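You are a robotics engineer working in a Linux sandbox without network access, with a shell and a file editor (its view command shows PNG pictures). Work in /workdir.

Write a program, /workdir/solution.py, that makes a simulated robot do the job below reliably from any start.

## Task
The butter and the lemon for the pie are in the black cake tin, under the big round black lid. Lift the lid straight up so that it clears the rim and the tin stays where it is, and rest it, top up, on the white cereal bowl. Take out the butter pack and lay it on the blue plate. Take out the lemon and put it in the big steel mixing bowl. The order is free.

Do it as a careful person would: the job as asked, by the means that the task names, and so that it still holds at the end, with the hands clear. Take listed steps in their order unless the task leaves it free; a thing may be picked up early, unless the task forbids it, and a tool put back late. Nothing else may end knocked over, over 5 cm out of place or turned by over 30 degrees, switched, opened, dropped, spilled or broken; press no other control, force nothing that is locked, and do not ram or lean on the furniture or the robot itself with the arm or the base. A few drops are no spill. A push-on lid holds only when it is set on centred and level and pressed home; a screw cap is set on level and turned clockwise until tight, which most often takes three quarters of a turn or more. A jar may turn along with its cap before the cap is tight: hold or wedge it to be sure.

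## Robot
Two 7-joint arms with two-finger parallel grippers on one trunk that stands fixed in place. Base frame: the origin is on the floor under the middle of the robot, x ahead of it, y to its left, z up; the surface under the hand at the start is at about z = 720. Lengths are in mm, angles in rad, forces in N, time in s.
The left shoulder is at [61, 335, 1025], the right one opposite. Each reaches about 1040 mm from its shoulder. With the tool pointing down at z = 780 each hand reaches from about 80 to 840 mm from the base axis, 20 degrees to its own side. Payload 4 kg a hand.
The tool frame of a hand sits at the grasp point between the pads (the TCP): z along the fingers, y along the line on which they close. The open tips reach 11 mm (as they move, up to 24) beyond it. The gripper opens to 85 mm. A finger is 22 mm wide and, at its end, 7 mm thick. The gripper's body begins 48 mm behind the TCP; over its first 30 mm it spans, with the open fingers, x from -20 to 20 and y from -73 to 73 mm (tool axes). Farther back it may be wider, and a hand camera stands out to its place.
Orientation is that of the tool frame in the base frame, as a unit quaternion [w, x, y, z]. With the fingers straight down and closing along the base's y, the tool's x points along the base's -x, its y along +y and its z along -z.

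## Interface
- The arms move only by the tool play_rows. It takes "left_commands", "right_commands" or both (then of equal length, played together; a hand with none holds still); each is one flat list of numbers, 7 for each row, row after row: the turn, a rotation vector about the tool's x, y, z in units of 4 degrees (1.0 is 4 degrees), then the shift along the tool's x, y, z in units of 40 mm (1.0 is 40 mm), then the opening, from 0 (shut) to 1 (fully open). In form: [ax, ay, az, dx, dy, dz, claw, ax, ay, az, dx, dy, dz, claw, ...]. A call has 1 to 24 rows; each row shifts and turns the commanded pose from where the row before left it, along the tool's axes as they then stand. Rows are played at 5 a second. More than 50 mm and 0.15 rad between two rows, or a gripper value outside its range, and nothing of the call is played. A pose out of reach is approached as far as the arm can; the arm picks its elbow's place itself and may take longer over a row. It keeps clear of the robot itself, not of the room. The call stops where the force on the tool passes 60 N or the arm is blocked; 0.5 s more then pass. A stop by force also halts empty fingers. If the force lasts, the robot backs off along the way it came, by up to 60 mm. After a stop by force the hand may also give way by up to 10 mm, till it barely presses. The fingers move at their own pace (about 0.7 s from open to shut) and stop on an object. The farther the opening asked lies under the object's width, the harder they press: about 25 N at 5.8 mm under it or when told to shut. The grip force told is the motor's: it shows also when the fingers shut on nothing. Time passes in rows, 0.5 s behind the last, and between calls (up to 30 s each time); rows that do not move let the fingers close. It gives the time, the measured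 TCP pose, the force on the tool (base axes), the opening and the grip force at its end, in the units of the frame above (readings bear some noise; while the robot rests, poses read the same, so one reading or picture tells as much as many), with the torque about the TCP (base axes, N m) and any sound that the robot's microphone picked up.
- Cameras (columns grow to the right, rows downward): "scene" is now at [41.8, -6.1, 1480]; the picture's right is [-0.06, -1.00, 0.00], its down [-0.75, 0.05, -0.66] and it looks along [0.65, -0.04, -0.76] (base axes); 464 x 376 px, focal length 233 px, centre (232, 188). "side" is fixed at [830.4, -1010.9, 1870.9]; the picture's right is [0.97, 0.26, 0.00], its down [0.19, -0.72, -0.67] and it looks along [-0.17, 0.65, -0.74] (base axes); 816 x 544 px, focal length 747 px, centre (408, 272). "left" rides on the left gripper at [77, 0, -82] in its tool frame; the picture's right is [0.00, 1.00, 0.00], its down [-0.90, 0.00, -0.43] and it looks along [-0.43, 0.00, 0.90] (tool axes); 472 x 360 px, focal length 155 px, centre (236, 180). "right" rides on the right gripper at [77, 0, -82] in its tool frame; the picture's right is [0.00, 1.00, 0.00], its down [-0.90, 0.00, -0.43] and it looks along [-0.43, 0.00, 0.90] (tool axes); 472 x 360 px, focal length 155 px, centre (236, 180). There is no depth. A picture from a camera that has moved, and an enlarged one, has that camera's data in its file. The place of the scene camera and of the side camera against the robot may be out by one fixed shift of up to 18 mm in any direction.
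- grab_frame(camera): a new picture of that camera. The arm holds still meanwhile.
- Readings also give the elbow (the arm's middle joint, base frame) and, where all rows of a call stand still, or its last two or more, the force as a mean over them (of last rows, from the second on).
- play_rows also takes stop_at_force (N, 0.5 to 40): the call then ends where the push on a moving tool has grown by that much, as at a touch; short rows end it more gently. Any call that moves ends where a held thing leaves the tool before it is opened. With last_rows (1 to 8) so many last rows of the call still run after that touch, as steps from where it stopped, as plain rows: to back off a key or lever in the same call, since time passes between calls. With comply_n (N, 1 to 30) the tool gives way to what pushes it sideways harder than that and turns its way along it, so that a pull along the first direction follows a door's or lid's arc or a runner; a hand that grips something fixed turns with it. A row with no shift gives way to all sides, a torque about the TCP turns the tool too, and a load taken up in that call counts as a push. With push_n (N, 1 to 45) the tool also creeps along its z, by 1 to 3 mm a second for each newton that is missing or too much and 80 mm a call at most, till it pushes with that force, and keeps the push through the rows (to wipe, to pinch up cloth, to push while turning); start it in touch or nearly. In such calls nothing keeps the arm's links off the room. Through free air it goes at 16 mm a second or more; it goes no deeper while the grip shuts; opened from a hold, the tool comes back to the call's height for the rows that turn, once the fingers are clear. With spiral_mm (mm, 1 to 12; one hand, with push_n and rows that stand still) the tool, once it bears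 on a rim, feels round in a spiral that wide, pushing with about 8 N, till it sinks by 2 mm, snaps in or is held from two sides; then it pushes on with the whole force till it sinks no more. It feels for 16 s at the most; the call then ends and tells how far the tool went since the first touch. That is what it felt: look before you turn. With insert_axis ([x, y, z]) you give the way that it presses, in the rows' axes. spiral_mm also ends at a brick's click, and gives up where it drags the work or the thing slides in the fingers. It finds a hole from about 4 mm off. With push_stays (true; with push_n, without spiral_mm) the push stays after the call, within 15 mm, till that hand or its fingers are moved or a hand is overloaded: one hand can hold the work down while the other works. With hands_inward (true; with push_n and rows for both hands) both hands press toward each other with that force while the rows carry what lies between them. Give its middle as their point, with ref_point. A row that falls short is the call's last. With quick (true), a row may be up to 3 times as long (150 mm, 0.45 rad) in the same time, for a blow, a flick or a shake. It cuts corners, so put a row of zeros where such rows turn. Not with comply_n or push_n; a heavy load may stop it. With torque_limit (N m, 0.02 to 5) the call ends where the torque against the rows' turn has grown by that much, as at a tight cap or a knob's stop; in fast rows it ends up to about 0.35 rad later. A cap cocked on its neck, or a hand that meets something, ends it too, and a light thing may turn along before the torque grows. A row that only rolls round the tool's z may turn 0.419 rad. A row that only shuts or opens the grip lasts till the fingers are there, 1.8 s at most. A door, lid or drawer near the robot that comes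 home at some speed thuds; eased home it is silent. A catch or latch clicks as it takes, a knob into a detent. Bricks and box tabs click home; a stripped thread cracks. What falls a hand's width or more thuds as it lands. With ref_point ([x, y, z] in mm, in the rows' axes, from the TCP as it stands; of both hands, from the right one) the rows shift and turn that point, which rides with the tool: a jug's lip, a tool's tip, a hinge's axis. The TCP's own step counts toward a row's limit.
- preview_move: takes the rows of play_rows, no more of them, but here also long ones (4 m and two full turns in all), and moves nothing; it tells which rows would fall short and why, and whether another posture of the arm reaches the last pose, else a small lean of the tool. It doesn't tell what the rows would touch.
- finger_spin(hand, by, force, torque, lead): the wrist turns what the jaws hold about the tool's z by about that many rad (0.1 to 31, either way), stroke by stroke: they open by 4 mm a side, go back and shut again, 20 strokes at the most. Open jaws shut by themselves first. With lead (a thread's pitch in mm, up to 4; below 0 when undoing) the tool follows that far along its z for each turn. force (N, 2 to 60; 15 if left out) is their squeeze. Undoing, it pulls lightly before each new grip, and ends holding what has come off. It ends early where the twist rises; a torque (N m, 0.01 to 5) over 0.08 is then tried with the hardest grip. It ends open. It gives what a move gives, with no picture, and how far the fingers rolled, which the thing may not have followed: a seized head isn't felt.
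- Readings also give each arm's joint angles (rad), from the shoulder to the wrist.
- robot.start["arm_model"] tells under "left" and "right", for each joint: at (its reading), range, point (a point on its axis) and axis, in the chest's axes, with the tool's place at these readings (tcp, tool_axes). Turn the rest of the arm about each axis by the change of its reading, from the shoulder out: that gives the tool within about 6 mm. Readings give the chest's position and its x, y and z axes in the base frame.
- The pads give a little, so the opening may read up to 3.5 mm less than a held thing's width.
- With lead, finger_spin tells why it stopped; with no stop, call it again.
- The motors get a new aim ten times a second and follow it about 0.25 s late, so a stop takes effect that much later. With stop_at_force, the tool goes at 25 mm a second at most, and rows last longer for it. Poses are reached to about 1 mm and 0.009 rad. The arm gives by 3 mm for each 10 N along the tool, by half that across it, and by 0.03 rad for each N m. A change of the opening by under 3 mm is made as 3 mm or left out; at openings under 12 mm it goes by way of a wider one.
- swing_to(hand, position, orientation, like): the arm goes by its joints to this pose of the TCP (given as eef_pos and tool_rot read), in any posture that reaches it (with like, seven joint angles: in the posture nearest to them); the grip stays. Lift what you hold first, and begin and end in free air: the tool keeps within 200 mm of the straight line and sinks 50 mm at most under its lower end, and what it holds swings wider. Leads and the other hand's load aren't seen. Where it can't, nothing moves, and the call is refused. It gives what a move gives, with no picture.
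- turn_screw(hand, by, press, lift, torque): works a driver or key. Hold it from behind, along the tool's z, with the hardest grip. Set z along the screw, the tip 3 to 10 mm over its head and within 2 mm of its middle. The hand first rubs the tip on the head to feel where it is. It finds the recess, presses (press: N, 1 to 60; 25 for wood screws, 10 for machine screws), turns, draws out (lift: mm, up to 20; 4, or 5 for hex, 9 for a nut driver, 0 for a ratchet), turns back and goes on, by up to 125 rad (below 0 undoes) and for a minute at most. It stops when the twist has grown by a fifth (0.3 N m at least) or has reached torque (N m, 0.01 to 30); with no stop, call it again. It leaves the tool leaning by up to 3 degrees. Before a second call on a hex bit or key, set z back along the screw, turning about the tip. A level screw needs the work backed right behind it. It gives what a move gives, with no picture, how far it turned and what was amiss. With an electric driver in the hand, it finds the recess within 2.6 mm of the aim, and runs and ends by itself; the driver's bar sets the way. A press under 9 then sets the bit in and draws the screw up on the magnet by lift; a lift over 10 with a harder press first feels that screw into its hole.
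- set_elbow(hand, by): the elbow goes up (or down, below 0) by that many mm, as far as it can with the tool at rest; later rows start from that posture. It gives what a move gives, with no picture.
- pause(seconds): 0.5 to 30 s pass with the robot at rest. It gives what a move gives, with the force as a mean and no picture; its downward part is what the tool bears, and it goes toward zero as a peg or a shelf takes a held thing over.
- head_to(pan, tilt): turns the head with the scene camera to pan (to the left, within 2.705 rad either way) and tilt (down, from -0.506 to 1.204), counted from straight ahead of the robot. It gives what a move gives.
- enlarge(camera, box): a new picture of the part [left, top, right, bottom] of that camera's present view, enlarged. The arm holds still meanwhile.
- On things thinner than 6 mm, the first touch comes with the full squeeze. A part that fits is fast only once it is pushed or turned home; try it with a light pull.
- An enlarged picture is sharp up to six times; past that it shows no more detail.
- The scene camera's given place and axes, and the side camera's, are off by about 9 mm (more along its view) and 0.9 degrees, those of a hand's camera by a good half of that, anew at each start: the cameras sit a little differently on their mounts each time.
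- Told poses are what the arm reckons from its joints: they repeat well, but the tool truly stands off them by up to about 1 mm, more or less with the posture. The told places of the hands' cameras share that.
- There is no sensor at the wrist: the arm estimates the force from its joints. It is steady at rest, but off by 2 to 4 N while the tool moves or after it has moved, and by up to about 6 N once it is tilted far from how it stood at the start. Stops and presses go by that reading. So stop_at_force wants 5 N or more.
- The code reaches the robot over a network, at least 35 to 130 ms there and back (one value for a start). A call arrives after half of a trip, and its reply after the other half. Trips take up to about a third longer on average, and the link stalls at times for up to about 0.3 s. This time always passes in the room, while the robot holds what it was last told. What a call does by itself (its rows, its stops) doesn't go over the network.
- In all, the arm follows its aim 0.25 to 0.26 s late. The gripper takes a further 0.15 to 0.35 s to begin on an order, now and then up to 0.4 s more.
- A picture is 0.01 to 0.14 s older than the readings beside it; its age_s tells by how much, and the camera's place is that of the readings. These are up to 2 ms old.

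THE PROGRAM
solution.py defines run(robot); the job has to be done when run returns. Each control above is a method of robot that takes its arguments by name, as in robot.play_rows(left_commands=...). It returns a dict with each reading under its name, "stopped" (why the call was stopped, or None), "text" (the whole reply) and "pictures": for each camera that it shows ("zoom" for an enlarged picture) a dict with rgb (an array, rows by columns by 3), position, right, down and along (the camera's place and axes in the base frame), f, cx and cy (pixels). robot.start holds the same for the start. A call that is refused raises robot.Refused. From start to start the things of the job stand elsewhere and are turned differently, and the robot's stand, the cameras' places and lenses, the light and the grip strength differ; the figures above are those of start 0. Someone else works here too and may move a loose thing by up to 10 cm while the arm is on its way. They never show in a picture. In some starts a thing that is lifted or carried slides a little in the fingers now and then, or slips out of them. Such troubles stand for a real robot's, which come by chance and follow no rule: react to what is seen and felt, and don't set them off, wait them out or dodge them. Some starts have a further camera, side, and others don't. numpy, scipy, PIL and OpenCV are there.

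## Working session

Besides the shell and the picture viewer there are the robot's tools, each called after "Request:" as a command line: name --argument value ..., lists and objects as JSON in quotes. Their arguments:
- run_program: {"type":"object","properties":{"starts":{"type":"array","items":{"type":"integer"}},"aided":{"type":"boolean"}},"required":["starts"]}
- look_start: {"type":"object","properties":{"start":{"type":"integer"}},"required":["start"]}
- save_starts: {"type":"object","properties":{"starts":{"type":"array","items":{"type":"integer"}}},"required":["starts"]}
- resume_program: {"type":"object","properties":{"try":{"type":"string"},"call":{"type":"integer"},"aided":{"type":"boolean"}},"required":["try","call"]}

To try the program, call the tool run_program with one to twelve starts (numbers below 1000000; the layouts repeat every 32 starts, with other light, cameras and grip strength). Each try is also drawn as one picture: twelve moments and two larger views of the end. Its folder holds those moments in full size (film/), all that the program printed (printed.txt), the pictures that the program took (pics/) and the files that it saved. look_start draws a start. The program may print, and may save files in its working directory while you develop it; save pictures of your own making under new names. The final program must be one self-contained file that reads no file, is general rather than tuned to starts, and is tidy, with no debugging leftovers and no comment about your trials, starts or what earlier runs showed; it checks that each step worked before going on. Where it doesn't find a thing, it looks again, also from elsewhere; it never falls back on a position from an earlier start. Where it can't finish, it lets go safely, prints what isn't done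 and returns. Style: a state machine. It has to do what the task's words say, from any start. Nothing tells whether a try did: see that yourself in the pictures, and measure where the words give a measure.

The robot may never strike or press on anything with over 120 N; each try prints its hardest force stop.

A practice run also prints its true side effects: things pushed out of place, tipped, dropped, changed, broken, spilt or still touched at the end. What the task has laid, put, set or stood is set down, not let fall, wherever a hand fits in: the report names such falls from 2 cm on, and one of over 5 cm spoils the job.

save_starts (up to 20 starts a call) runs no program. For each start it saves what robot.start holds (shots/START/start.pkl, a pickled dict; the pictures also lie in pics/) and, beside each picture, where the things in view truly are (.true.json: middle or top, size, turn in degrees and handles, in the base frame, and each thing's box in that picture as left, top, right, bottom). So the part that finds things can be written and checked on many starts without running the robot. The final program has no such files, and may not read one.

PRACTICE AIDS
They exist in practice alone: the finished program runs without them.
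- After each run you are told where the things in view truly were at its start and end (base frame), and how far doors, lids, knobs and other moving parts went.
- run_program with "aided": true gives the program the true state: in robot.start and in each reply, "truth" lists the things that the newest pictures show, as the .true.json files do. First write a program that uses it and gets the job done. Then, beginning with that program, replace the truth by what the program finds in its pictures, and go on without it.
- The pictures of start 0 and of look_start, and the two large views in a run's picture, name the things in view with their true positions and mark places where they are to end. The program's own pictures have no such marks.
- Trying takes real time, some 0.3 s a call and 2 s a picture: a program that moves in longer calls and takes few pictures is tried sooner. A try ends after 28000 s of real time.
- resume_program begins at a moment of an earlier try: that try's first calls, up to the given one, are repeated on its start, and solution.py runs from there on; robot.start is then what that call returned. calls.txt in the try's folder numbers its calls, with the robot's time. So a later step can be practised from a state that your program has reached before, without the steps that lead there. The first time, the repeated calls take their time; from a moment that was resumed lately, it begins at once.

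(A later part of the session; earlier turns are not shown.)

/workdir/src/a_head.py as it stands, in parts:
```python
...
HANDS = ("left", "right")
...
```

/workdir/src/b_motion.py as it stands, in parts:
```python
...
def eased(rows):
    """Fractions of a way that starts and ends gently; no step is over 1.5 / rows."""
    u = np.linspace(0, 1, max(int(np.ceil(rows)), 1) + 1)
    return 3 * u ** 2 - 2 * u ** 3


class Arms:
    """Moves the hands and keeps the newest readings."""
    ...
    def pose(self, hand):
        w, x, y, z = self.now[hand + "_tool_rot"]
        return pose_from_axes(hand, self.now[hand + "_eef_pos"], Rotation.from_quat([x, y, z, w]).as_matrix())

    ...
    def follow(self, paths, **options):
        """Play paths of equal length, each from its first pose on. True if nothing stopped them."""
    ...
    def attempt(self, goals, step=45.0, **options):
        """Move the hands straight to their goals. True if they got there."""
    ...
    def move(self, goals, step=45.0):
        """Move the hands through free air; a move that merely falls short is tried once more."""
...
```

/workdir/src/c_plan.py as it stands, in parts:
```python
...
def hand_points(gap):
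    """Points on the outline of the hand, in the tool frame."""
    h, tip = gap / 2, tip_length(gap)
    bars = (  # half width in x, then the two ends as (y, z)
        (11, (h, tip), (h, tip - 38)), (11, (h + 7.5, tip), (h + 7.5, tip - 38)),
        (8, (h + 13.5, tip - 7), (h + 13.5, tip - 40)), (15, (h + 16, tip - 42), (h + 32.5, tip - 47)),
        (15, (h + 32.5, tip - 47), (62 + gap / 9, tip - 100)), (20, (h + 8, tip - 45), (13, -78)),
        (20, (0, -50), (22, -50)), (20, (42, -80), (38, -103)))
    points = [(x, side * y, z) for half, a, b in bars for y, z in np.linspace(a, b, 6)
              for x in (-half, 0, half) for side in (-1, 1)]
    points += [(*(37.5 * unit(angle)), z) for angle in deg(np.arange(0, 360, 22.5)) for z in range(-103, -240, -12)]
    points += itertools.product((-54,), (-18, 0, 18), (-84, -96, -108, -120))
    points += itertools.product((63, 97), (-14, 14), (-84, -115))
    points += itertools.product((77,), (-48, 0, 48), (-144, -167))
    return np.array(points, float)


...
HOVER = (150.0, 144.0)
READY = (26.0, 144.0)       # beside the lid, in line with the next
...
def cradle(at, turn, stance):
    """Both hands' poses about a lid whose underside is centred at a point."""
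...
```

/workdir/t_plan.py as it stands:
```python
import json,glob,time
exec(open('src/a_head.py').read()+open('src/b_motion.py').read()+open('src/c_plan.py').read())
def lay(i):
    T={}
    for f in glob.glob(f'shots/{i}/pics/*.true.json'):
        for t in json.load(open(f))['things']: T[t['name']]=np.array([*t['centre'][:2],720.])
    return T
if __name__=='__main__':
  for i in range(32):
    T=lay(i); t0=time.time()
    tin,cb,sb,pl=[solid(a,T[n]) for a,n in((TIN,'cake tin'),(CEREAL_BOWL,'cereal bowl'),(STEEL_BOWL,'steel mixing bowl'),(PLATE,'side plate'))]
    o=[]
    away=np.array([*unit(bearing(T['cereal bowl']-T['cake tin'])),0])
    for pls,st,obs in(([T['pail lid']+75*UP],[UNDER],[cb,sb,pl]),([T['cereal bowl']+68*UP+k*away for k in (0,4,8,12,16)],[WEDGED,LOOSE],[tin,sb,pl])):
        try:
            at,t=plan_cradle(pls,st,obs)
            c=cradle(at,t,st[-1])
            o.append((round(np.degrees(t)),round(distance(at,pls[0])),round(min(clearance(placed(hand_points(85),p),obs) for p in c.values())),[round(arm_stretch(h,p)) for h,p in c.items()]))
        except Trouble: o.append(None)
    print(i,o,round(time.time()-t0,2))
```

Request:
run_program --starts '[0]' --aided true

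```text
start 0: the program ran to its end; ended at 44 s after 29 calls; force stops 0; side effects: none; picture: runs/008_start0/film.png
truly, at the start (base frame, mm): pail lid middle [500.0, 50.0, 811.0], turned -90.0 degrees; cereal bowl middle [432.0, -266.0, 754.0], turned 70.0 degrees; side plate middle [740.0, 142.0, 730.0], turned 175.0 degrees; steel mixing bowl middle [884.0, -215.0, 782.0], turned -134.0 degrees; cake tin middle [500.0, 50.0, 757.0], turned -90.0 degrees
truly, at the end (base frame, mm): pail lid middle [500.0, 38.0, 811.0], turned -91.0 degrees; cereal bowl middle [432.0, -266.0, 754.0], turned 70.0 degrees; side plate middle [740.0, 142.0, 730.0], turned 175.0 degrees; steel mixing bowl middle [884.0, -215.0, 782.0], turned -134.0 degrees; cake tin middle [502.0, 53.0, 757.0], turned -89.0 degrees; fork middle [1000.0, 20.0, 731.0], turned -4.0 degrees; teaspoon middle [1000.0, 100.0, 727.0], turned -10.0 degrees
 ([502.5, -62.0, 834.1], [-1.3, -16.0, -3.4])] [('pail', [503.0, 50.0, 857.0], 1), ('cake', [500.0, 50.0, 757.0], 0)] None
(40, 100) [([503.4, 163.1, 835.5], [1.9, 21.3, -0.7]), ([502.9, -61.7, 834.1], [-1.3, -19.2, -3.5])] [('pail', [504.0, 50.0, 857.0], 1), ('cake', [500.0, 50.0, 757.0], 0)] None
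(40, 99) [([503.4, 163.1, 835.3], [1.7, 22.6, -0.6]), ([502.7, -61.5, 833.8], [-1.2, -20.6, -3.5])] [('pail', [504.0, 50.0, 857.0], 1), ('cake', [500.0, 50.0, 757.0], 0)] None
(40, 98) [([503.8, 163.0, 835.5], [1.6, 23.9, -0.6]), ([503.0, -61.5, 833.7], [-1.1, -22.2, -3.5])] [('pail', [504.0, 50.0, 857.0], 1), ('cake', [500.0, 50.0, 757.0], 0)] None
(40, 102) [([502.9, 163.0, 835.4], [1.8, 18.0, -0.7]), ([502.3, -61.6, 834.3], [-1.4, -16.6, -4.0])] [('pail', [503.0, 50.0, 858.0], 1), ('cake', [500.0, 50.0, 757.0], 0)] None
(-10, 102) [([500.3, 156.5, 785.2], [0.7, 7.8, -0.2]), ([500.8, -57.1, 794.6], [-3.8, -13.7, 18.8])] [('pail', [500.0, 46.0, 819.0], 5), ('cake', [502.0, 52.0, 757.0], 0)] None
(-10, 112) [([500.1, 162.2, 785.0], [-0.2, 1.1, 0.1]), ([499.7, -61.8, 785.2], [0.9, 1.4, -1.9])] [('pail', [500.0, 44.0, 814.0], 2), ('cake', [502.0, 53.0, 757.0], 0)] None
every row is in reach dict_keys(['stopped', 'text', 'every row is in reach', 'truth', 'pictures'])
left hand would fall short: row 1 (row 1: joint 4 at its end (1 is at the shoulder); short by 526.0 mm and 0.0 rad; no clear posture reaches the last pose from here) dict_keys(['stopped', 'text', 'left hand would fall short', 'truth', 'pictures'])
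time_s: 44.2
left_eef_pos: [499.6, 193.7, 944.6]
left_tool_rot: [-0.2, -0.678, 0.678, -0.202]
left_ft_force: [0.2, 1.5, 0.5]
left_ft_torque: [-0.08, -0.04, -0.08]
left_finger_gap: 85.2
left_finger_force: 0.0
left_joint angles: [-0.267, 0.497, -0.274, 1.754, -0.541, 0.991, 1.916]
left_elbow: [251.2, 388.1, 1395.0]
right_eef_pos: [745.4, -152.6, 973.8]
right_tool_rot: [-0.09, 0.703, 0.7, 0.093]
right_ft_force: [-0.9, 0.4, -0.9]
right_ft_torque: [-0.09, -0.09, 0.0]
right_finger_gap: 85.2
right_finger_force: 0.1
right_joint angles: [0.126, 1.201, -0.429, 0.086, 0.154, 1.808, 1.335]
right_elbow: [448.9, -286.9, 1180.1]
right hand out of reach, approached as far as the arm can: row 9 (row 9: joint 4 at its end (1 is at the shoulder); short by 22.0 mm and 0.035 rad)
right joints allow a turn about the tool's z of: [4.363, -1.745]
chest position: [-0.0, -0.1, 1024.7]
chest axes: [[1.0, 0.0, 0.0], [0.0, 1.0, 0.0], [0.0, 0.0, 1.0]]
head pan, tilt: [-0.063, 0.857] None
```

```bash
cd /workdir; d=$(ls -d runs/* | tail -1); cat $d/printed.txt
```

```text
(-6, 113) [([500.0, 164.2, 790.1], [0.9, 3.2, -0.6]), ([500.1, -63.8, 790.0], [0.1, -2.0, -1.9])] [('pail', [500.0, 50.0, 811.0], 0), ('cake', [500.0, 50.0, 757.0], 0)] None
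(-6, 112) [([500.5, 164.2, 790.0], [0.9, 4.9, -0.5]), ([500.4, -63.4, 789.8], [0.1, -3.9, -1.8])] [('pail', [501.0, 50.0, 811.0], 0), ('cake', [500.0, 50.0, 757.0], 0)] None
(-6, 111) [([500.4, 163.9, 789.8], [1.3, 5.6, -0.6]), ([500.6, -63.4, 789.7], [-0.2, -4.7, -1.9])] [('pail', [501.0, 50.0, 811.0], 0), ('cake', [500.0, 50.0, 757.0], 0)] None
(-6, 110) [([501.3, 163.8, 789.7], [0.6, 7.7, -0.4]), ([500.7, -63.0, 788.8], [0.2, -6.2, -2.0])] [('pail', [501.0, 50.0, 811.0], 0), ('cake', [500.0, 50.0, 757.0], 0)] None
(-6, 109) [([501.1, 163.8, 789.5], [0.7, 8.4, -0.5]), ([500.5, -62.6, 789.2], [0.1, -7.1, -2.0])] [('pail', [501.0, 50.0, 811.0], 0), ('cake', [500.0, 50.0, 757.0], 0)] None
(-6, 108) [([501.2, 163.5, 789.8], [1.0, 9.4, -0.7]), ([500.7, -62.8, 788.9], [0.0, -8.0, -2.1])] [('pail', [501.0, 50.0, 811.0], 0), ('cake', [500.0, 50.0, 757.0], 0)] None
(-6, 107) [([501.5, 163.6, 789.4], [0.9, 10.6, -0.5]), ([501.1, -62.6, 788.6], [0.2, -9.3, -2.0])] [('pail', [502.0, 50.0, 811.0], 0), ('cake', [500.0, 50.0, 757.0], 0)] None
(-6, 112.5) [([500.3, 163.1, 789.9], [1.0, 3.0, -0.7]), ([500.1, -63.1, 789.5], [0.0, -1.2, -2.0])] [('pail', [501.0, 50.0, 812.0], 0), ('cake', [500.0, 50.0, 757.0], 0)] None
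(10, 112.5) [([500.6, 163.3, 806.3], [1.1, 2.8, -0.5]), ([500.0, -63.0, 805.6], [0.7, -2.4, -2.3])] [('pail', [501.0, 50.0, 828.0], 0), ('cake', [500.0, 50.0, 757.0], 0)] None
(40, 112.5) [([500.0, 163.7, 836.2], [0.7, 3.3, -0.8]), ([499.8, -63.1, 836.1], [-0.5, -1.7, -2.5])] [('pail', [500.0, 50.0, 858.0], 0), ('cake', [500.0, 50.0, 757.0], 0)] None
(40, 110) [([500.9, 163.1, 835.6], [1.5, 7.3, -0.7]), ([500.8, -62.9, 835.3], [-0.9, -5.5, -2.6])] [('pail', [501.0, 50.0, 858.0], 0), ('cake', [500.0, 50.0, 757.0], 0)] None
(40, 108) [([501.2, 162.7, 835.6], [1.3, 9.7, -0.7]), ([500.9, -63.2, 834.9], [-0.6, -7.8, -2.6])] [('pail', [501.0, 50.0, 857.0], 0), ('cake', [500.0, 50.0, 757.0], 0)] None
(40, 106) [([502.1, 163.3, 835.5], [1.1, 12.5, -0.9]), ([501.8, -62.3, 835.1], [-0.5, -10.3, -3.1])] [('pail', [502.0, 50.0, 857.0], 0), ('cake', [500.0, 50.0, 757.0], 0)] None
(40, 104) [([502.5, 163.0, 835.3], [1.4, 16.6, -0.7]), ([502.3, -62.2, 834.9], [-1.3, -13.8, -3.3])] [('pail', [503.0, 50.0, 857.0], 0), ('cake', [500.0, 50.0, 757.0], 0)] None
(40, 102) [([502.8, 163.0, 835.2], [1.7, 18.7, -0.9]), ([502.5, -62.0, 834.1], [-1.3, -16.0, -3.4])] [('pail', [503.0, 50.0, 857.0], 1), ('cake', [500.0, 50.0, 757.0], 0)] None
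(40, 100) [([503.4, 163.1, 835.5], [1.9, 21.3, -0.7]), ([502.9, -61.7, 834.1], [-1.3, -19.2, -3.5])] [('pail', [504.0, 50.0, 857.0], 1), ('cake', [500.0, 50.0, 757.0], 0)] None
(40, 99) [([503.4, 163.1, 835.3], [1.7, 22.6, -0.6]), ([502.7, -61.5, 833.8], [-1.2, -20.6, -3.5])] [('pail', [504.0, 50.0, 857.0], 1), ('cake', [500.0, 50.0, 757.0], 0)] None
(40, 98) [([503.8, 163.0, 835.5], [1.6, 23.9, -0.6]), ([503.0, -61.5, 833.7], [-1.1, -22.2, -3.5])] [('pail', [504.0, 50.0, 857.0], 1), ('cake', [500.0, 50.0, 757.0], 0)] None
(40, 102) [([502.9, 163.0, 835.4], [1.8, 18.0, -0.7]), ([502.3, -61.6, 834.3], [-1.4, -16.6, -4.0])] [('pail', [503.0, 50.0, 858.0], 1), ('cake', [500.0, 50.0, 757.0], 0)] None
(-10, 102) [([500.3, 156.5, 785.2], [0.7, 7.8, -0.2]), ([500.8, -57.1, 794.6], [-3.8, -13.7, 18.8])] [('pail', [500.0, 46.0, 819.0], 5), ('cake', [502.0, 52.0, 757.0], 0)] None
(-10, 112) [([500.1, 162.2, 785.0], [-0.2, 1.1, 0.1]), ([499.7, -61.8, 785.2], [0.9, 1.4, -1.9])] [('pail', [500.0, 44.0, 814.0], 2), ('cake', [502.0, 53.0, 757.0], 0)] None
every row is in reach dict_keys(['stopped', 'text', 'every row is in reach', 'truth', 'pictures'])
left hand would fall short: row 1 (row 1: joint 4 at its end (1 is at the shoulder); short by 526.0 mm and 0.0 rad; no clear posture reaches the last pose from here) dict_keys(['stopped', 'text', 'left hand would fall short', 'truth', 'pictures'])
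time_s: 44.2
left_eef_pos: [499.6, 193.7, 944.6]
left_tool_rot: [-0.2, -0.678, 0.678, -0.202]
left_ft_force: [0.2, 1.5, 0.5]
left_ft_torque: [-0.08, -0.04, -0.08]
left_finger_gap: 85.2
left_finger_force: 0.0
left_joint angles: [-0.267, 0.497, -0.274, 1.754, -0.541, 0.991, 1.916]
left_elbow: [251.2, 388.1, 1395.0]
right_eef_pos: [745.4, -152.6, 973.8]
right_tool_rot: [-0.09, 0.703, 0.7, 0.093]
right_ft_force: [-0.9, 0.4, -0.9]
right_ft_torque: [-0.09, -0.09, 0.0]
right_finger_gap: 85.2
right_finger_force: 0.1
right_joint angles: [0.126, 1.201, -0.429, 0.086, 0.154, 1.808, 1.335]
right_elbow: [448.9, -286.9, 1180.1]
right hand out of reach, approached as far as the arm can: row 9 (row 9: joint 4 at its end (1 is at the shoulder); short by 22.0 mm and 0.035 rad)
right joints allow a turn about the tool's z of: [4.363, -1.745]
chest position: [-0.0, -0.1, 1024.7]
chest axes: [[1.0, 0.0, 0.0], [0.0, 1.0, 0.0], [0.0, 0.0, 1.0]]
head pan, tilt: [-0.063, 0.857] None
```

```bash
cd /workdir; sed -i 's/(20, (0, -50), (22, -50)), (20, (42, -80), (38, -103)))/(15, (0, -50), (22, -50)), (15, (42, -80), (38, -103)))/' src/c_plan.py; python3 t_plan.py | grep -E "^(9|31|11|26|15) "; cat > ex.py <<'E'
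def tr(src,n):
    l=[t for t in src['truth'] if t['name']==n]
    return l[0] if l else None
def rep(a,tag):
    L=a.now
    print(tag,[ (np.round(a.pose(h)[:3],1).tolist(),L[h+'_ft_force']) for h in HANDS],[(t['name'][:4],t['centre'],t['tilt']) for t in L['truth'] if t['name'][:4] in('pail','cake')],L['stopped'])
def glide(a,A,B,n,**kw):
    return a.follow({h:[A[h]+s*(B[h]-A[h]) for s in eased(n)] for h in HANDS},**kw)
def run(robot):
    a=Arms(robot)
    at=np.array([*tr(robot.start,'pail lid')['centre'][:2],795.])
    a.move(cradle(at,0,HOVER)); a.move(cradle(at,0,READY))
    a.move(cradle(at,0,(-6,115)),step=10)
    cur=cradle(at,0,(-6,115))
    for st in [(-6,r) for r in (113,112,111,110,109,108,113)]:
        nx=cradle(at,0,st); glide(a,cur,nx,3); cur=nx; rep(a,st)
    a.move(cradle(at,0,READY),step=10)
    for err in ([0,0,0],[0,4,0],[4,0,0],[-3,-3,2]):
        at=np.array([*tr(a.now,'pail lid')['centre'][:2],795.])+err
        print('err',err)
        a.move(cradle(at,0,READY),step=10)
        a.move(cradle(at,0,(-7,113)),step=10); rep(a,'under')
        cur=cradle(at,0,(-7,113))
        for st,n in [((18,113),6),((30,101),8),((70,101),6),((-14,101),12),((-18,105),4),(READY,8)]:
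            nx=cradle(at,0,st); glide(a,cur,nx,n); cur=nx; rep(a,st)
E
cat src/a_head.py src/b_motion.py src/c_plan.py ex.py > solution.py
```

```text
9 [(0, 0, 22, [497, 504]), (6, 12, 4, [517, 562])] 0.17
11 [(0, 0, 14, [399, 407]), (66, 0, 35, [348, 651])] 0.18
15 [(0, 0, 28, [448, 455]), (33, 0, 16, [324, 559])] 0.18
26 [(0, 0, 28, [448, 455]), (27, 0, 13, [341, 539])] 0.18
31 [(0, 0, 28, [508, 517]), (3, 8, 4, [502, 522])] 0.18
```

Request:
run_program --starts '[0]' --aided true

```text
start 0: the program crashed; ended at 40 s after 23 calls; force stops 0; side effects: pail lid is still touched; cake tin is still touched; picture: runs/009_start0/film.png
truly, at the start (base frame, mm): pail lid middle [500.0, 50.0, 811.0], turned -90.0 degrees; cereal bowl middle [432.0, -266.0, 754.0], turned 70.0 degrees; side plate middle [740.0, 142.0, 730.0], turned 175.0 degrees; steel mixing bowl middle [884.0, -215.0, 782.0], turned -134.0 degrees; cake tin middle [500.0, 50.0, 757.0], turned -90.0 degrees
truly, at the end (base frame, mm): pail lid middle [501.0, 32.0, 811.0], turned -90.0 degrees; cereal bowl middle [432.0, -266.0, 754.0], turned 70.0 degrees; side plate middle [740.0, 142.0, 730.0], turned 175.0 degrees; steel mixing bowl middle [884.0, -215.0, 782.0], turned -134.0 degrees; cake tin middle [501.0, 43.0, 757.0], turned -91.0 degrees; pastry brush middle [910.0, 220.0, 726.0], turned -87.0 degrees
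 -0.8]), ([500.0, -61.0, 788.9], [0.0, -2.8, -2.5])] [('pail', [500.0, 50.0, 811.0], 0), ('cake', [500.0, 50.0, 757.0], 0)] None
(-6, 109) [([500.5, 160.7, 788.9], [0.5, 4.7, -0.7]), ([500.3, -60.3, 788.4], [0.2, -3.6, -2.3])] [('pail', [500.0, 50.0, 811.0], 0), ('cake', [500.0, 50.0, 757.0], 0)] None
(-6, 108) [([500.1, 159.9, 788.8], [0.6, 5.0, -0.7]), ([500.3, -59.4, 788.7], [0.3, -3.8, -2.6])] [('pail', [500.0, 50.0, 812.0], 0), ('cake', [500.0, 50.0, 757.0], 0)] None
(-6, 113) [([499.4, 161.9, 788.7], [0.1, 0.6, -0.8]), ([500.5, -62.2, 789.3], [0.7, 0.7, -2.3])] [('pail', [500.0, 49.0, 811.0], 0), ('cake', [500.0, 50.0, 757.0], 0)] None
err [0, 0, 0]
under [([499.7, 161.1, 787.8], [0.5, 1.0, -0.1]), ([499.7, -65.1, 787.9], [-0.7, 0.5, -1.4])] [('pail', [500.0, 48.0, 811.0], 0), ('cake', [500.0, 50.0, 757.0], 0)] None
(18, 113) [([500.6, 160.8, 812.4], [0.3, 0.6, -1.2]), ([500.1, -65.8, 813.1], [0.7, -0.1, -3.2])] [('pail', [501.0, 48.0, 832.0], 0), ('cake', [500.0, 50.0, 757.0], 0)] None
(30, 101) [([500.3, 150.3, 824.7], [1.8, 3.5, -1.3]), ([499.8, -54.1, 825.4], [-0.1, -3.3, -1.7])] [('pail', [500.0, 49.0, 856.0], 0), ('cake', [500.0, 50.0, 757.0], 0)] None
(70, 101) [([500.1, 148.4, 865.1], [0.7, 0.2, -1.4]), ([499.7, -53.1, 865.5], [0.2, 0.5, -3.2])] [('pail', [500.0, 47.0, 897.0], 0), ('cake', [500.0, 50.0, 757.0], 0)] None
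(-14, 101) [([501.2, 152.6, 800.6], [-4.8, 11.1, 42.2]), ([499.9, -55.5, 798.0], [-4.4, -10.1, 32.4])] [('pail', [500.0, 45.0, 828.0], 1), ('cake', [500.0, 50.0, 757.0], 0)] None
(-18, 105) [([501.5, 157.1, 797.0], [-5.1, 13.0, 43.1]), ([499.1, -57.2, 776.2], [1.4, -1.1, -2.4])] [('pail', [500.0, 43.0, 813.0], 1), ('cake', [500.0, 50.0, 757.0], 0)] None
(26.0, 144.0) [([499.9, 192.4, 820.9], [0.7, 0.0, -0.2]), ([499.6, -96.8, 821.4], [-0.5, 0.8, -1.5])] [('pail', [500.0, 32.0, 811.0], 0), ('cake', [500.0, 50.0, 757.0], 0)] None
err [0, 4, 0]
Traceback (most recent call last):
  File "solution.py", line 332, in run
    a.move(cradle(at,0,(-7,113)),step=10); rep(a,'under')
    ~~~~~~^^^^^^^^^^^^^^^^^^^^^^^^^^^^^^^
  File "solution.py", line 168, in move
    raise Trouble("a hand did not get to its place: %s" % (self.now["stopped"] or "out of reach"))
<run_path>.Trouble: a hand did not get to its place: out of reach
```

```bash
cd /workdir; d=$(ls -d runs/* | tail -1); cat $d/printed.txt
```

```text
(-6, 113) [([499.4, 163.1, 789.2], [-0.5, 0.6, 0.0]), ([500.5, -62.6, 789.2], [0.2, 0.0, -1.8])] [('pail', [500.0, 50.0, 811.0], 0), ('cake', [500.0, 50.0, 757.0], 0)] None
(-6, 112) [([499.5, 162.2, 789.1], [-0.3, 0.9, -0.3]), ([500.5, -61.7, 789.3], [0.4, -0.2, -2.2])] [('pail', [500.0, 50.0, 811.0], 0), ('cake', [500.0, 50.0, 757.0], 0)] None
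(-6, 111) [([500.0, 161.5, 789.3], [0.4, 3.1, -0.5]), ([500.3, -61.2, 789.1], [0.2, -2.2, -2.4])] [('pail', [500.0, 50.0, 811.0], 0), ('cake', [500.0, 50.0, 757.0], 0)] None
(-6, 110) [([499.5, 161.0, 788.9], [0.7, 4.0, -0.8]), ([500.0, -61.0, 788.9], [0.0, -2.8, -2.5])] [('pail', [500.0, 50.0, 811.0], 0), ('cake', [500.0, 50.0, 757.0], 0)] None
(-6, 109) [([500.5, 160.7, 788.9], [0.5, 4.7, -0.7]), ([500.3, -60.3, 788.4], [0.2, -3.6, -2.3])] [('pail', [500.0, 50.0, 811.0], 0), ('cake', [500.0, 50.0, 757.0], 0)] None
(-6, 108) [([500.1, 159.9, 788.8], [0.6, 5.0, -0.7]), ([500.3, -59.4, 788.7], [0.3, -3.8, -2.6])] [('pail', [500.0, 50.0, 812.0], 0), ('cake', [500.0, 50.0, 757.0], 0)] None
(-6, 113) [([499.4, 161.9, 788.7], [0.1, 0.6, -0.8]), ([500.5, -62.2, 789.3], [0.7, 0.7, -2.3])] [('pail', [500.0, 49.0, 811.0], 0), ('cake', [500.0, 50.0, 757.0], 0)] None
err [0, 0, 0]
under [([499.7, 161.1, 787.8], [0.5, 1.0, -0.1]), ([499.7, -65.1, 787.9], [-0.7, 0.5, -1.4])] [('pail', [500.0, 48.0, 811.0], 0), ('cake', [500.0, 50.0, 757.0], 0)] None
(18, 113) [([500.6, 160.8, 812.4], [0.3, 0.6, -1.2]), ([500.1, -65.8, 813.1], [0.7, -0.1, -3.2])] [('pail', [501.0, 48.0, 832.0], 0), ('cake', [500.0, 50.0, 757.0], 0)] None
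(30, 101) [([500.3, 150.3, 824.7], [1.8, 3.5, -1.3]), ([499.8, -54.1, 825.4], [-0.1, -3.3, -1.7])] [('pail', [500.0, 49.0, 856.0], 0), ('cake', [500.0, 50.0, 757.0], 0)] None
(70, 101) [([500.1, 148.4, 865.1], [0.7, 0.2, -1.4]), ([499.7, -53.1, 865.5], [0.2, 0.5, -3.2])] [('pail', [500.0, 47.0, 897.0], 0), ('cake', [500.0, 50.0, 757.0], 0)] None
(-14, 101) [([501.2, 152.6, 800.6], [-4.8, 11.1, 42.2]), ([499.9, -55.5, 798.0], [-4.4, -10.1, 32.4])] [('pail', [500.0, 45.0, 828.0], 1), ('cake', [500.0, 50.0, 757.0], 0)] None
(-18, 105) [([501.5, 157.1, 797.0], [-5.1, 13.0, 43.1]), ([499.1, -57.2, 776.2], [1.4, -1.1, -2.4])] [('pail', [500.0, 43.0, 813.0], 1), ('cake', [500.0, 50.0, 757.0], 0)] None
(26.0, 144.0) [([499.9, 192.4, 820.9], [0.7, 0.0, -0.2]), ([499.6, -96.8, 821.4], [-0.5, 0.8, -1.5])] [('pail', [500.0, 32.0, 811.0], 0), ('cake', [500.0, 50.0, 757.0], 0)] None
err [0, 4, 0]
Traceback (most recent call last):
  File "solution.py", line 332, in run
    a.move(cradle(at,0,(-7,113)),step=10); rep(a,'under')
    ~~~~~~^^^^^^^^^^^^^^^^^^^^^^^^^^^^^^^
  File "solution.py", line 168, in move
    raise Trouble("a hand did not get to its place: %s" % (self.now["stopped"] or "out of reach"))
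<run_path>.Trouble: a hand did not get to its place: out of reach
```

```bash
cd /workdir; python3 - <<'E'
s=open('ex.py').read()
s=s[:s.index('def run')]+'''def run(robot):
    a=Arms(robot)
    at0=np.array([*tr(robot.start,'pail lid')['centre'][:2],795.])
    k=int(robot.start['head pan, tilt'][0]*1000)
    err={-63:[0,4,0],-307:[4,0,0],180:[-3,-3,2],-51:[0,-6,-2]}[k]
    at=at0+err
    print('err',err)
    a.move(cradle(at,0,HOVER)); a.move(cradle(at,0,READY))
    a.attempt(cradle(at,0,(-7.5,113)),step=10); rep(a,'under')
    cur=cradle(at,0,(-7.5,113))
    for st,n in [((18,113),6),((40,97),8),((80,97),6)]:
        nx=cradle(at,0,st); glide(a,cur,nx,n); cur=nx; rep(a,st)
    d=np.array([*tr(robot.start,'cereal bowl')['centre'][:2],788.])
    for st,n in [((87,97),20),((-5,97),10),((-15,97),5),((-18,105),4),(READY,8)]:
        nx=cradle(d,0,st); glide(a,cur,nx,n); cur=nx; rep(a,st)
        if k==-51: break
'''
open('ex.py','w').write(s)
E
cat src/a_head.py src/b_motion.py src/c_plan.py ex.py > solution.py
```

```text
(no output)
```

Request:
run_program --starts '[0,1,2,3]' --aided true

```text
start 0: the program ran to its end; ended at 28 s after 12 calls; force stops 0; side effects: none; picture: runs/010_start0/film.png
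truly, at the start (base frame, mm): pail lid middle [500.0, 50.0, 811.0], turned -90.0 degrees; cereal bowl middle [432.0, -266.0, 754.0], turned 70.0 degrees; side plate middle [740.0, 142.0, 730.0], turned 175.0 degrees; steel mixing bowl middle [884.0, -215.0, 782.0], turned -134.0 degrees; cake tin middle [500.0, 50.0, 757.0], turned -90.0 degrees
truly, at the end (base frame, mm): pail lid middle [432.0, -267.0, 804.0], turned -90.0 degrees; cereal bowl middle [432.0, -266.0, 754.0], turned 70.0 degrees; butter pack middle [500.0, 90.0, 744.0], turned 0.0 degrees; side plate middle [740.0, 142.0, 730.0], turned 175.0 degrees; lemon middle [497.0, -4.0, 752.0]; steel mixing bowl middle [884.0, -215.0, 782.0], turned -134.0 degrees; cake tin middle [500.0, 50.0, 757.0], turned -90.0 degrees
err [0, 4, 0]
under [([498.9, 167.3, 788.3], [0.2, 1.1, 0.2]), ([499.5, -59.2, 788.0], [0.3, 0.4, -2.4])] [('pail', [500.0, 51.0, 811.0], 0), ('cake', [500.0, 50.0, 757.0], 0)] None
(18, 113) [([499.9, 167.9, 812.9], [1.6, 0.7, -0.1]), ([499.6, -59.4, 813.1], [-0.3, -1.1, -2.9])] [('pail', [501.0, 52.0, 832.0], 1), ('cake', [500.0, 50.0, 757.0], 0)] None
(40, 97) [([500.5, 154.7, 835.1], [1.2, 6.3, -1.2]), ([500.2, -46.3, 834.7], [-1.0, -6.0, -3.0])] [('pail', [501.0, 54.0, 866.0], 0), ('cake', [500.0, 50.0, 757.0], 0)] None
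(80, 97) [([500.7, 154.6, 874.5], [1.4, 6.3, 0.0]), ([500.1, -46.4, 875.0], [-0.3, -5.5, -2.7])] [('pail', [501.0, 54.0, 906.0], 0), ('cake', [500.0, 50.0, 757.0], 0)] None
(87, 97) [([431.9, -165.8, 873.4], [2.4, 6.4, -1.1]), ([431.8, -366.2, 874.6], [-0.8, -5.3, -3.3])] [('pail', [432.0, -266.0, 905.0], 0), ('cake', [500.0, 50.0, 757.0], 0)] None
(-5, 97) [([432.0, -165.3, 781.5], [2.8, 5.9, -0.6]), ([432.8, -366.1, 782.5], [-2.1, -5.0, -3.1])] [('pail', [433.0, -266.0, 813.0], 0), ('cake', [500.0, 50.0, 757.0], 0)] None
(-15, 97) [([432.8, -165.7, 772.4], [2.8, 6.2, 1.8]), ([432.9, -366.1, 773.1], [-1.0, -4.8, -3.0])] [('pail', [433.0, -266.0, 804.0], 0), ('cake', [500.0, 50.0, 757.0], 0)] None
(-18, 105) [([429.4, -160.5, 769.1], [1.2, 0.8, 0.0]), ([432.4, -371.8, 769.4], [-0.4, 1.4, -3.6])] [('pail', [432.0, -267.0, 804.0], 0), ('cake', [500.0, 50.0, 757.0], 0)] None
(26.0, 144.0) [([429.6, -120.6, 813.0], [1.9, -0.4, -0.1]), ([432.6, -411.2, 812.9], [1.2, 0.3, -1.8])] [('pail', [432.0, -267.0, 804.0], 0), ('cake', [500.0, 50.0, 757.0], 0)] None

start 1: the program ran to its end; ended at 28 s after 12 calls; force stops 0; side effects: none; picture: runs/010_start1/film.png
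truly, at the start (base frame, mm): pail lid middle [500.0, 100.0, 811.0], turned -90.0 degrees; cereal bowl middle [417.0, -190.0, 754.0], turned 17.0 degrees; side plate middle [760.0, 150.0, 730.0], turned -90.0 degrees; steel mixing bowl middle [837.0, -189.0, 782.0], turned 124.0 degrees; cake tin middle [500.0, 100.0, 757.0], turned -90.0 degrees
truly, at the end (base frame, mm): pail lid middle [414.0, -189.0, 804.0], turned -90.0 degrees; cereal bowl middle [417.0, -190.0, 754.0], turned 17.0 degrees; butter pack middle [500.0, 140.0, 744.0], turned 0.0 degrees; side plate middle [760.0, 150.0, 730.0], turned -90.0 degrees; steel mixing bowl middle [837.0, -189.0, 782.0], turned 124.0 degrees; cake tin middle [500.0, 100.0, 757.0], turned -90.0 degrees
err [4, 0, 0]
under [([503.9, 214.0, 787.6], [2.7, -0.4, 1.7]), ([504.2, -12.0, 787.2], [-0.5, -0.1, -0.9])] [('pail', [500.0, 100.0, 811.0], 0), ('cake', [500.0, 100.0, 757.0], 0)] None
(18, 113) [([504.3, 214.1, 812.7], [1.7, 0.5, 1.3]), ([504.3, -12.6, 812.6], [-0.7, -0.6, -2.1])] [('pail', [501.0, 100.0, 833.0], 3), ('cake', [500.0, 100.0, 757.0], 0)] None
(40, 97) [([505.6, 202.7, 834.4], [1.6, 10.4, 0.6]), ([505.3, -2.5, 833.4], [-0.5, -10.3, -0.6])] [('pail', [502.0, 100.0, 865.0], 1), ('cake', [500.0, 100.0, 757.0], 0)] None
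(80, 97) [([504.9, 203.0, 874.8], [1.1, 9.4, 0.7]), ([505.3, -1.7, 874.0], [-0.1, -10.1, -1.9])] [('pail', [501.0, 101.0, 906.0], 0), ('cake', [500.0, 100.0, 757.0], 0)] None
(87, 97) [([416.9, -88.0, 872.6], [1.0, 9.0, -0.5]), ([417.6, -291.7, 875.6], [0.1, -9.8, -1.6])] [('pail', [413.0, -189.0, 905.0], 1), ('cake', [500.0, 100.0, 757.0], 0)] None
(-5, 97) [([416.0, -88.2, 780.2], [-0.5, 9.9, 1.7]), ([417.3, -291.8, 783.3], [-0.1, -9.2, -1.4])] [('pail', [413.0, -190.0, 813.0], 1), ('cake', [500.0, 100.0, 757.0], 0)] None
(-15, 97) [([416.6, -87.7, 771.7], [0.1, 9.7, 1.6]), ([417.4, -291.5, 773.7], [-0.2, -10.1, -0.1])] [('pail', [414.0, -189.0, 804.0], 0), ('cake', [500.0, 100.0, 757.0], 0)] None
(-18, 105) [([416.0, -84.5, 768.3], [1.9, 0.0, 1.0]), ([415.7, -294.4, 770.5], [0.6, -0.6, 0.8])] [('pail', [414.0, -189.0, 804.0], 0), ('cake', [500.0, 100.0, 757.0], 0)] None
(26.0, 144.0) [([416.6, -45.3, 812.4], [2.1, -3.4, 2.5]), ([416.5, -334.2, 814.2], [0.7, -0.3, 0.2])] [('pail', [414.0, -189.0, 804.0], 0), ('cake', [500.0, 100.0, 757.0], 0)] None

start 2: the program ran to its end; ended at 28 s after 12 calls; force stops 0; side effects: none; picture: runs/010_start2/film.png
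truly, at the start (base frame, mm): pail lid middle [350.0, 150.0, 811.0], turned -90.0 degrees; cereal bowl middle [302.0, -238.0, 754.0], turned -16.0 degrees; side plate middle [610.0, 200.0, 730.0], turned -90.0 degrees; steel mixing bowl middle [852.0, -138.0, 782.0], turned 175.0 degrees; cake tin middle [350.0, 150.0, 757.0], turned -90.0 degrees
truly, at the end (base frame, mm): pail lid middle [303.0, -240.0, 804.0], turned -90.0 degrees; cereal bowl middle [302.0, -238.0, 754.0], turned -16.0 degrees; butter pack middle [350.0, 190.0, 744.0], turned 0.0 degrees; side plate middle [610.0, 200.0, 730.0], turned -90.0 degrees; lemon middle [347.0, 96.0, 752.0]; steel mixing bowl middle [852.0, -138.0, 782.0], turned 175.0 degrees; cake tin middle [350.0, 150.0, 757.0], turned -90.0 degrees
err [-3, -3, 2]
under [([346.6, 260.2, 789.5], [0.4, 3.3, 0.1]), ([346.9, 33.5, 788.9], [0.8, 1.4, -2.1])] [('pail', [349.0, 147.0, 811.0], 0), ('cake', [350.0, 150.0, 757.0], 0)] None
(18, 113) [([347.0, 260.5, 815.3], [-0.5, 2.5, -3.9]), ([347.1, 33.4, 814.6], [0.9, -0.4, -2.7])] [('pail', [349.0, 147.0, 834.0], 2), ('cake', [350.0, 150.0, 757.0], 0)] None
(40, 97) [([348.6, 249.5, 836.9], [-0.9, 9.8, -1.1]), ([347.7, 46.0, 835.6], [-0.7, -6.8, -3.0])] [('pail', [349.0, 150.0, 867.0], 1), ('cake', [350.0, 150.0, 757.0], 0)] None
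(80, 97) [([348.6, 247.7, 877.4], [0.6, 9.2, -2.4]), ([348.6, 47.1, 877.1], [-0.1, -6.3, -2.9])] [('pail', [350.0, 148.0, 909.0], 0), ('cake', [350.0, 150.0, 757.0], 0)] None
(87, 97) [([301.7, -137.4, 873.9], [-0.3, 8.2, -1.1]), ([303.0, -337.6, 877.1], [-0.1, -4.2, -1.9])] [('pail', [303.0, -237.0, 907.0], 1), ('cake', [350.0, 150.0, 757.0], 0)] None
(-5, 97) [([301.2, -137.5, 781.5], [1.7, 6.1, -0.8]), ([303.2, -337.8, 784.5], [-0.9, -2.1, -1.2])] [('pail', [303.0, -238.0, 814.0], 1), ('cake', [350.0, 150.0, 757.0], 0)] None
(-15, 97) [([301.8, -137.4, 772.4], [0.6, 6.4, 1.2]), ([303.4, -337.6, 774.4], [-0.6, -3.6, -1.7])] [('pail', [303.0, -237.0, 805.0], 1), ('cake', [350.0, 150.0, 757.0], 0)] None
(-18, 105) [([300.9, -132.1, 769.1], [-0.6, 1.2, -1.5]), ([303.3, -344.1, 771.3], [1.3, 0.8, -1.3])] [('pail', [303.0, -240.0, 804.0], 0), ('cake', [350.0, 150.0, 757.0], 0)] None
(26.0, 144.0) [([300.4, -93.0, 813.3], [-1.2, 2.4, -2.4]), ([302.5, -383.0, 815.7], [0.6, 0.7, -2.1])] [('pail', [303.0, -240.0, 804.0], 0), ('cake', [350.0, 150.0, 757.0], 0)] None

start 3: the program ran to its end; ended at 20 s after 8 calls; force stops 0; side effects: pail lid is still touched; picture: runs/010_start3/film.png
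truly, at the start (base frame, mm): pail lid middle [350.0, 150.0, 811.0], turned -90.0 degrees; cereal bowl middle [286.0, -202.0, 754.0], turned -164.0 degrees; side plate middle [598.0, 295.0, 730.0], turned 18.0 degrees; steel mixing bowl middle [860.0, -116.0, 782.0], turned -162.0 degrees; cake tin middle [350.0, 150.0, 757.0], turned -90.0 degrees
truly, at the end (base frame, mm): pail lid middle [287.0, -201.0, 906.0], turned -90.0 degrees; cereal bowl middle [286.0, -202.0, 754.0], turned -164.0 degrees; butter pack middle [351.0, 189.0, 744.0], turned 0.0 degrees; side plate middle [598.0, 295.0, 730.0], turned 18.0 degrees; lemon middle [348.0, 95.0, 752.0]; steel mixing bowl middle [860.0, -116.0, 782.0], turned -162.0 degrees; cake tin middle [351.0, 149.0, 757.0], turned -90.0 degrees
err [0, -6, -2]
under [([350.1, 257.4, 786.0], [-0.1, 2.4, -0.3]), ([349.7, 31.6, 786.6], [2.3, -1.1, 0.4])] [('pail', [350.0, 149.0, 811.0], 0), ('cake', [350.0, 150.0, 757.0], 0)] None
(18, 113) [([350.6, 257.8, 811.1], [0.4, 2.6, -1.5]), ([349.9, 30.8, 811.6], [2.9, -2.0, -0.6])] [('pail', [351.0, 146.0, 830.0], 1), ('cake', [351.0, 149.0, 757.0], 0)] None
(40, 97) [([351.2, 244.9, 833.0], [0.4, 7.6, -0.5]), ([350.8, 44.1, 832.8], [0.3, -7.2, -0.4])] [('pail', [352.0, 144.0, 864.0], 0), ('cake', [351.0, 149.0, 757.0], 0)] None
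(80, 97) [([350.2, 244.3, 873.4], [-0.3, 7.0, -0.1]), ([350.7, 43.8, 873.3], [0.8, -7.7, -1.0])] [('pail', [351.0, 144.0, 905.0], 0), ('cake', [351.0, 149.0, 757.0], 0)] None
(87, 97) [([286.1, -100.6, 872.6], [0.6, 8.2, -1.6]), ([287.2, -301.6, 875.7], [1.2, -5.7, 0.1])] [('pail', [287.0, -201.0, 906.0], 1), ('cake', [351.0, 149.0, 757.0], 0)] None
```

```bash
cd /workdir; for d in $(ls -d runs/* | tail -4); do cat $d/printed.txt; done
```

```text
err [0, 4, 0]
under [([498.9, 167.3, 788.3], [0.2, 1.1, 0.2]), ([499.5, -59.2, 788.0], [0.3, 0.4, -2.4])] [('pail', [500.0, 51.0, 811.0], 0), ('cake', [500.0, 50.0, 757.0], 0)] None
(18, 113) [([499.9, 167.9, 812.9], [1.6, 0.7, -0.1]), ([499.6, -59.4, 813.1], [-0.3, -1.1, -2.9])] [('pail', [501.0, 52.0, 832.0], 1), ('cake', [500.0, 50.0, 757.0], 0)] None
(40, 97) [([500.5, 154.7, 835.1], [1.2, 6.3, -1.2]), ([500.2, -46.3, 834.7], [-1.0, -6.0, -3.0])] [('pail', [501.0, 54.0, 866.0], 0), ('cake', [500.0, 50.0, 757.0], 0)] None
(80, 97) [([500.7, 154.6, 874.5], [1.4, 6.3, 0.0]), ([500.1, -46.4, 875.0], [-0.3, -5.5, -2.7])] [('pail', [501.0, 54.0, 906.0], 0), ('cake', [500.0, 50.0, 757.0], 0)] None
(87, 97) [([431.9, -165.8, 873.4], [2.4, 6.4, -1.1]), ([431.8, -366.2, 874.6], [-0.8, -5.3, -3.3])] [('pail', [432.0, -266.0, 905.0], 0), ('cake', [500.0, 50.0, 757.0], 0)] None
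(-5, 97) [([432.0, -165.3, 781.5], [2.8, 5.9, -0.6]), ([432.8, -366.1, 782.5], [-2.1, -5.0, -3.1])] [('pail', [433.0, -266.0, 813.0], 0), ('cake', [500.0, 50.0, 757.0], 0)] None
(-15, 97) [([432.8, -165.7, 772.4], [2.8, 6.2, 1.8]), ([432.9, -366.1, 773.1], [-1.0, -4.8, -3.0])] [('pail', [433.0, -266.0, 804.0], 0), ('cake', [500.0, 50.0, 757.0], 0)] None
(-18, 105) [([429.4, -160.5, 769.1], [1.2, 0.8, 0.0]), ([432.4, -371.8, 769.4], [-0.4, 1.4, -3.6])] [('pail', [432.0, -267.0, 804.0], 0), ('cake', [500.0, 50.0, 757.0], 0)] None
(26.0, 144.0) [([429.6, -120.6, 813.0], [1.9, -0.4, -0.1]), ([432.6, -411.2, 812.9], [1.2, 0.3, -1.8])] [('pail', [432.0, -267.0, 804.0], 0), ('cake', [500.0, 50.0, 757.0], 0)] None
err [4, 0, 0]
under [([503.9, 214.0, 787.6], [2.7, -0.4, 1.7]), ([504.2, -12.0, 787.2], [-0.5, -0.1, -0.9])] [('pail', [500.0, 100.0, 811.0], 0), ('cake', [500.0, 100.0, 757.0], 0)] None
(18, 113) [([504.3, 214.1, 812.7], [1.7, 0.5, 1.3]), ([504.3, -12.6, 812.6], [-0.7, -0.6, -2.1])] [('pail', [501.0, 100.0, 833.0], 3), ('cake', [500.0, 100.0, 757.0], 0)] None
(40, 97) [([505.6, 202.7, 834.4], [1.6, 10.4, 0.6]), ([505.3, -2.5, 833.4], [-0.5, -10.3, -0.6])] [('pail', [502.0, 100.0, 865.0], 1), ('cake', [500.0, 100.0, 757.0], 0)] None
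(80, 97) [([504.9, 203.0, 874.8], [1.1, 9.4, 0.7]), ([505.3, -1.7, 874.0], [-0.1, -10.1, -1.9])] [('pail', [501.0, 101.0, 906.0], 0), ('cake', [500.0, 100.0, 757.0], 0)] None
(87, 97) [([416.9, -88.0, 872.6], [1.0, 9.0, -0.5]), ([417.6, -291.7, 875.6], [0.1, -9.8, -1.6])] [('pail', [413.0, -189.0, 905.0], 1), ('cake', [500.0, 100.0, 757.0], 0)] None
(-5, 97) [([416.0, -88.2, 780.2], [-0.5, 9.9, 1.7]), ([417.3, -291.8, 783.3], [-0.1, -9.2, -1.4])] [('pail', [413.0, -190.0, 813.0], 1), ('cake', [500.0, 100.0, 757.0], 0)] None
(-15, 97) [([416.6, -87.7, 771.7], [0.1, 9.7, 1.6]), ([417.4, -291.5, 773.7], [-0.2, -10.1, -0.1])] [('pail', [414.0, -189.0, 804.0], 0), ('cake', [500.0, 100.0, 757.0], 0)] None
(-18, 105) [([416.0, -84.5, 768.3], [1.9, 0.0, 1.0]), ([415.7, -294.4, 770.5], [0.6, -0.6, 0.8])] [('pail', [414.0, -189.0, 804.0], 0), ('cake', [500.0, 100.0, 757.0], 0)] None
(26.0, 144.0) [([416.6, -45.3, 812.4], [2.1, -3.4, 2.5]), ([416.5, -334.2, 814.2], [0.7, -0.3, 0.2])] [('pail', [414.0, -189.0, 804.0], 0), ('cake', [500.0, 100.0, 757.0], 0)] None
err [-3, -3, 2]
under [([346.6, 260.2, 789.5], [0.4, 3.3, 0.1]), ([346.9, 33.5, 788.9], [0.8, 1.4, -2.1])] [('pail', [349.0, 147.0, 811.0], 0), ('cake', [350.0, 150.0, 757.0], 0)] None
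(18, 113) [([347.0, 260.5, 815.3], [-0.5, 2.5, -3.9]), ([347.1, 33.4, 814.6], [0.9, -0.4, -2.7])] [('pail', [349.0, 147.0, 834.0], 2), ('cake', [350.0, 150.0, 757.0], 0)] None
(40, 97) [([348.6, 249.5, 836.9], [-0.9, 9.8, -1.1]), ([347.7, 46.0, 835.6], [-0.7, -6.8, -3.0])] [('pail', [349.0, 150.0, 867.0], 1), ('cake', [350.0, 150.0, 757.0], 0)] None
(80, 97) [([348.6, 247.7, 877.4], [0.6, 9.2, -2.4]), ([348.6, 47.1, 877.1], [-0.1, -6.3, -2.9])] [('pail', [350.0, 148.0, 909.0], 0), ('cake', [350.0, 150.0, 757.0], 0)] None
(87, 97) [([301.7, -137.4, 873.9], [-0.3, 8.2, -1.1]), ([303.0, -337.6, 877.1], [-0.1, -4.2, -1.9])] [('pail', [303.0, -237.0, 907.0], 1), ('cake', [350.0, 150.0, 757.0], 0)] None
(-5, 97) [([301.2, -137.5, 781.5], [1.7, 6.1, -0.8]), ([303.2, -337.8, 784.5], [-0.9, -2.1, -1.2])] [('pail', [303.0, -238.0, 814.0], 1), ('cake', [350.0, 150.0, 757.0], 0)] None
(-15, 97) [([301.8, -137.4, 772.4], [0.6, 6.4, 1.2]), ([303.4, -337.6, 774.4], [-0.6, -3.6, -1.7])] [('pail', [303.0, -237.0, 805.0], 1), ('cake', [350.0, 150.0, 757.0], 0)] None
(-18, 105) [([300.9, -132.1, 769.1], [-0.6, 1.2, -1.5]), ([303.3, -344.1, 771.3], [1.3, 0.8, -1.3])] [('pail', [303.0, -240.0, 804.0], 0), ('cake', [350.0, 150.0, 757.0], 0)] None
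(26.0, 144.0) [([300.4, -93.0, 813.3], [-1.2, 2.4, -2.4]), ([302.5, -383.0, 815.7], [0.6, 0.7, -2.1])] [('pail', [303.0, -240.0, 804.0], 0), ('cake', [350.0, 150.0, 757.0], 0)] None
err [0, -6, -2]
under [([350.1, 257.4, 786.0], [-0.1, 2.4, -0.3]), ([349.7, 31.6, 786.6], [2.3, -1.1, 0.4])] [('pail', [350.0, 149.0, 811.0], 0), ('cake', [350.0, 150.0, 757.0], 0)] None
(18, 113) [([350.6, 257.8, 811.1], [0.4, 2.6, -1.5]), ([349.9, 30.8, 811.6], [2.9, -2.0, -0.6])] [('pail', [351.0, 146.0, 830.0], 1), ('cake', [351.0, 149.0, 757.0], 0)] None
(40, 97) [([351.2, 244.9, 833.0], [0.4, 7.6, -0.5]), ([350.8, 44.1, 832.8], [0.3, -7.2, -0.4])] [('pail', [352.0, 144.0, 864.0], 0), ('cake', [351.0, 149.0, 757.0], 0)] None
(80, 97) [([350.2, 244.3, 873.4], [-0.3, 7.0, -0.1]), ([350.7, 43.8, 873.3], [0.8, -7.7, -1.0])] [('pail', [351.0, 144.0, 905.0], 0), ('cake', [351.0, 149.0, 757.0], 0)] None
(87, 97) [([286.1, -100.6, 872.6], [0.6, 8.2, -1.6]), ([287.2, -301.6, 875.7], [1.2, -5.7, 0.1])] [('pail', [287.0, -201.0, 906.0], 1), ('cake', [351.0, 149.0, 757.0], 0)] None
```

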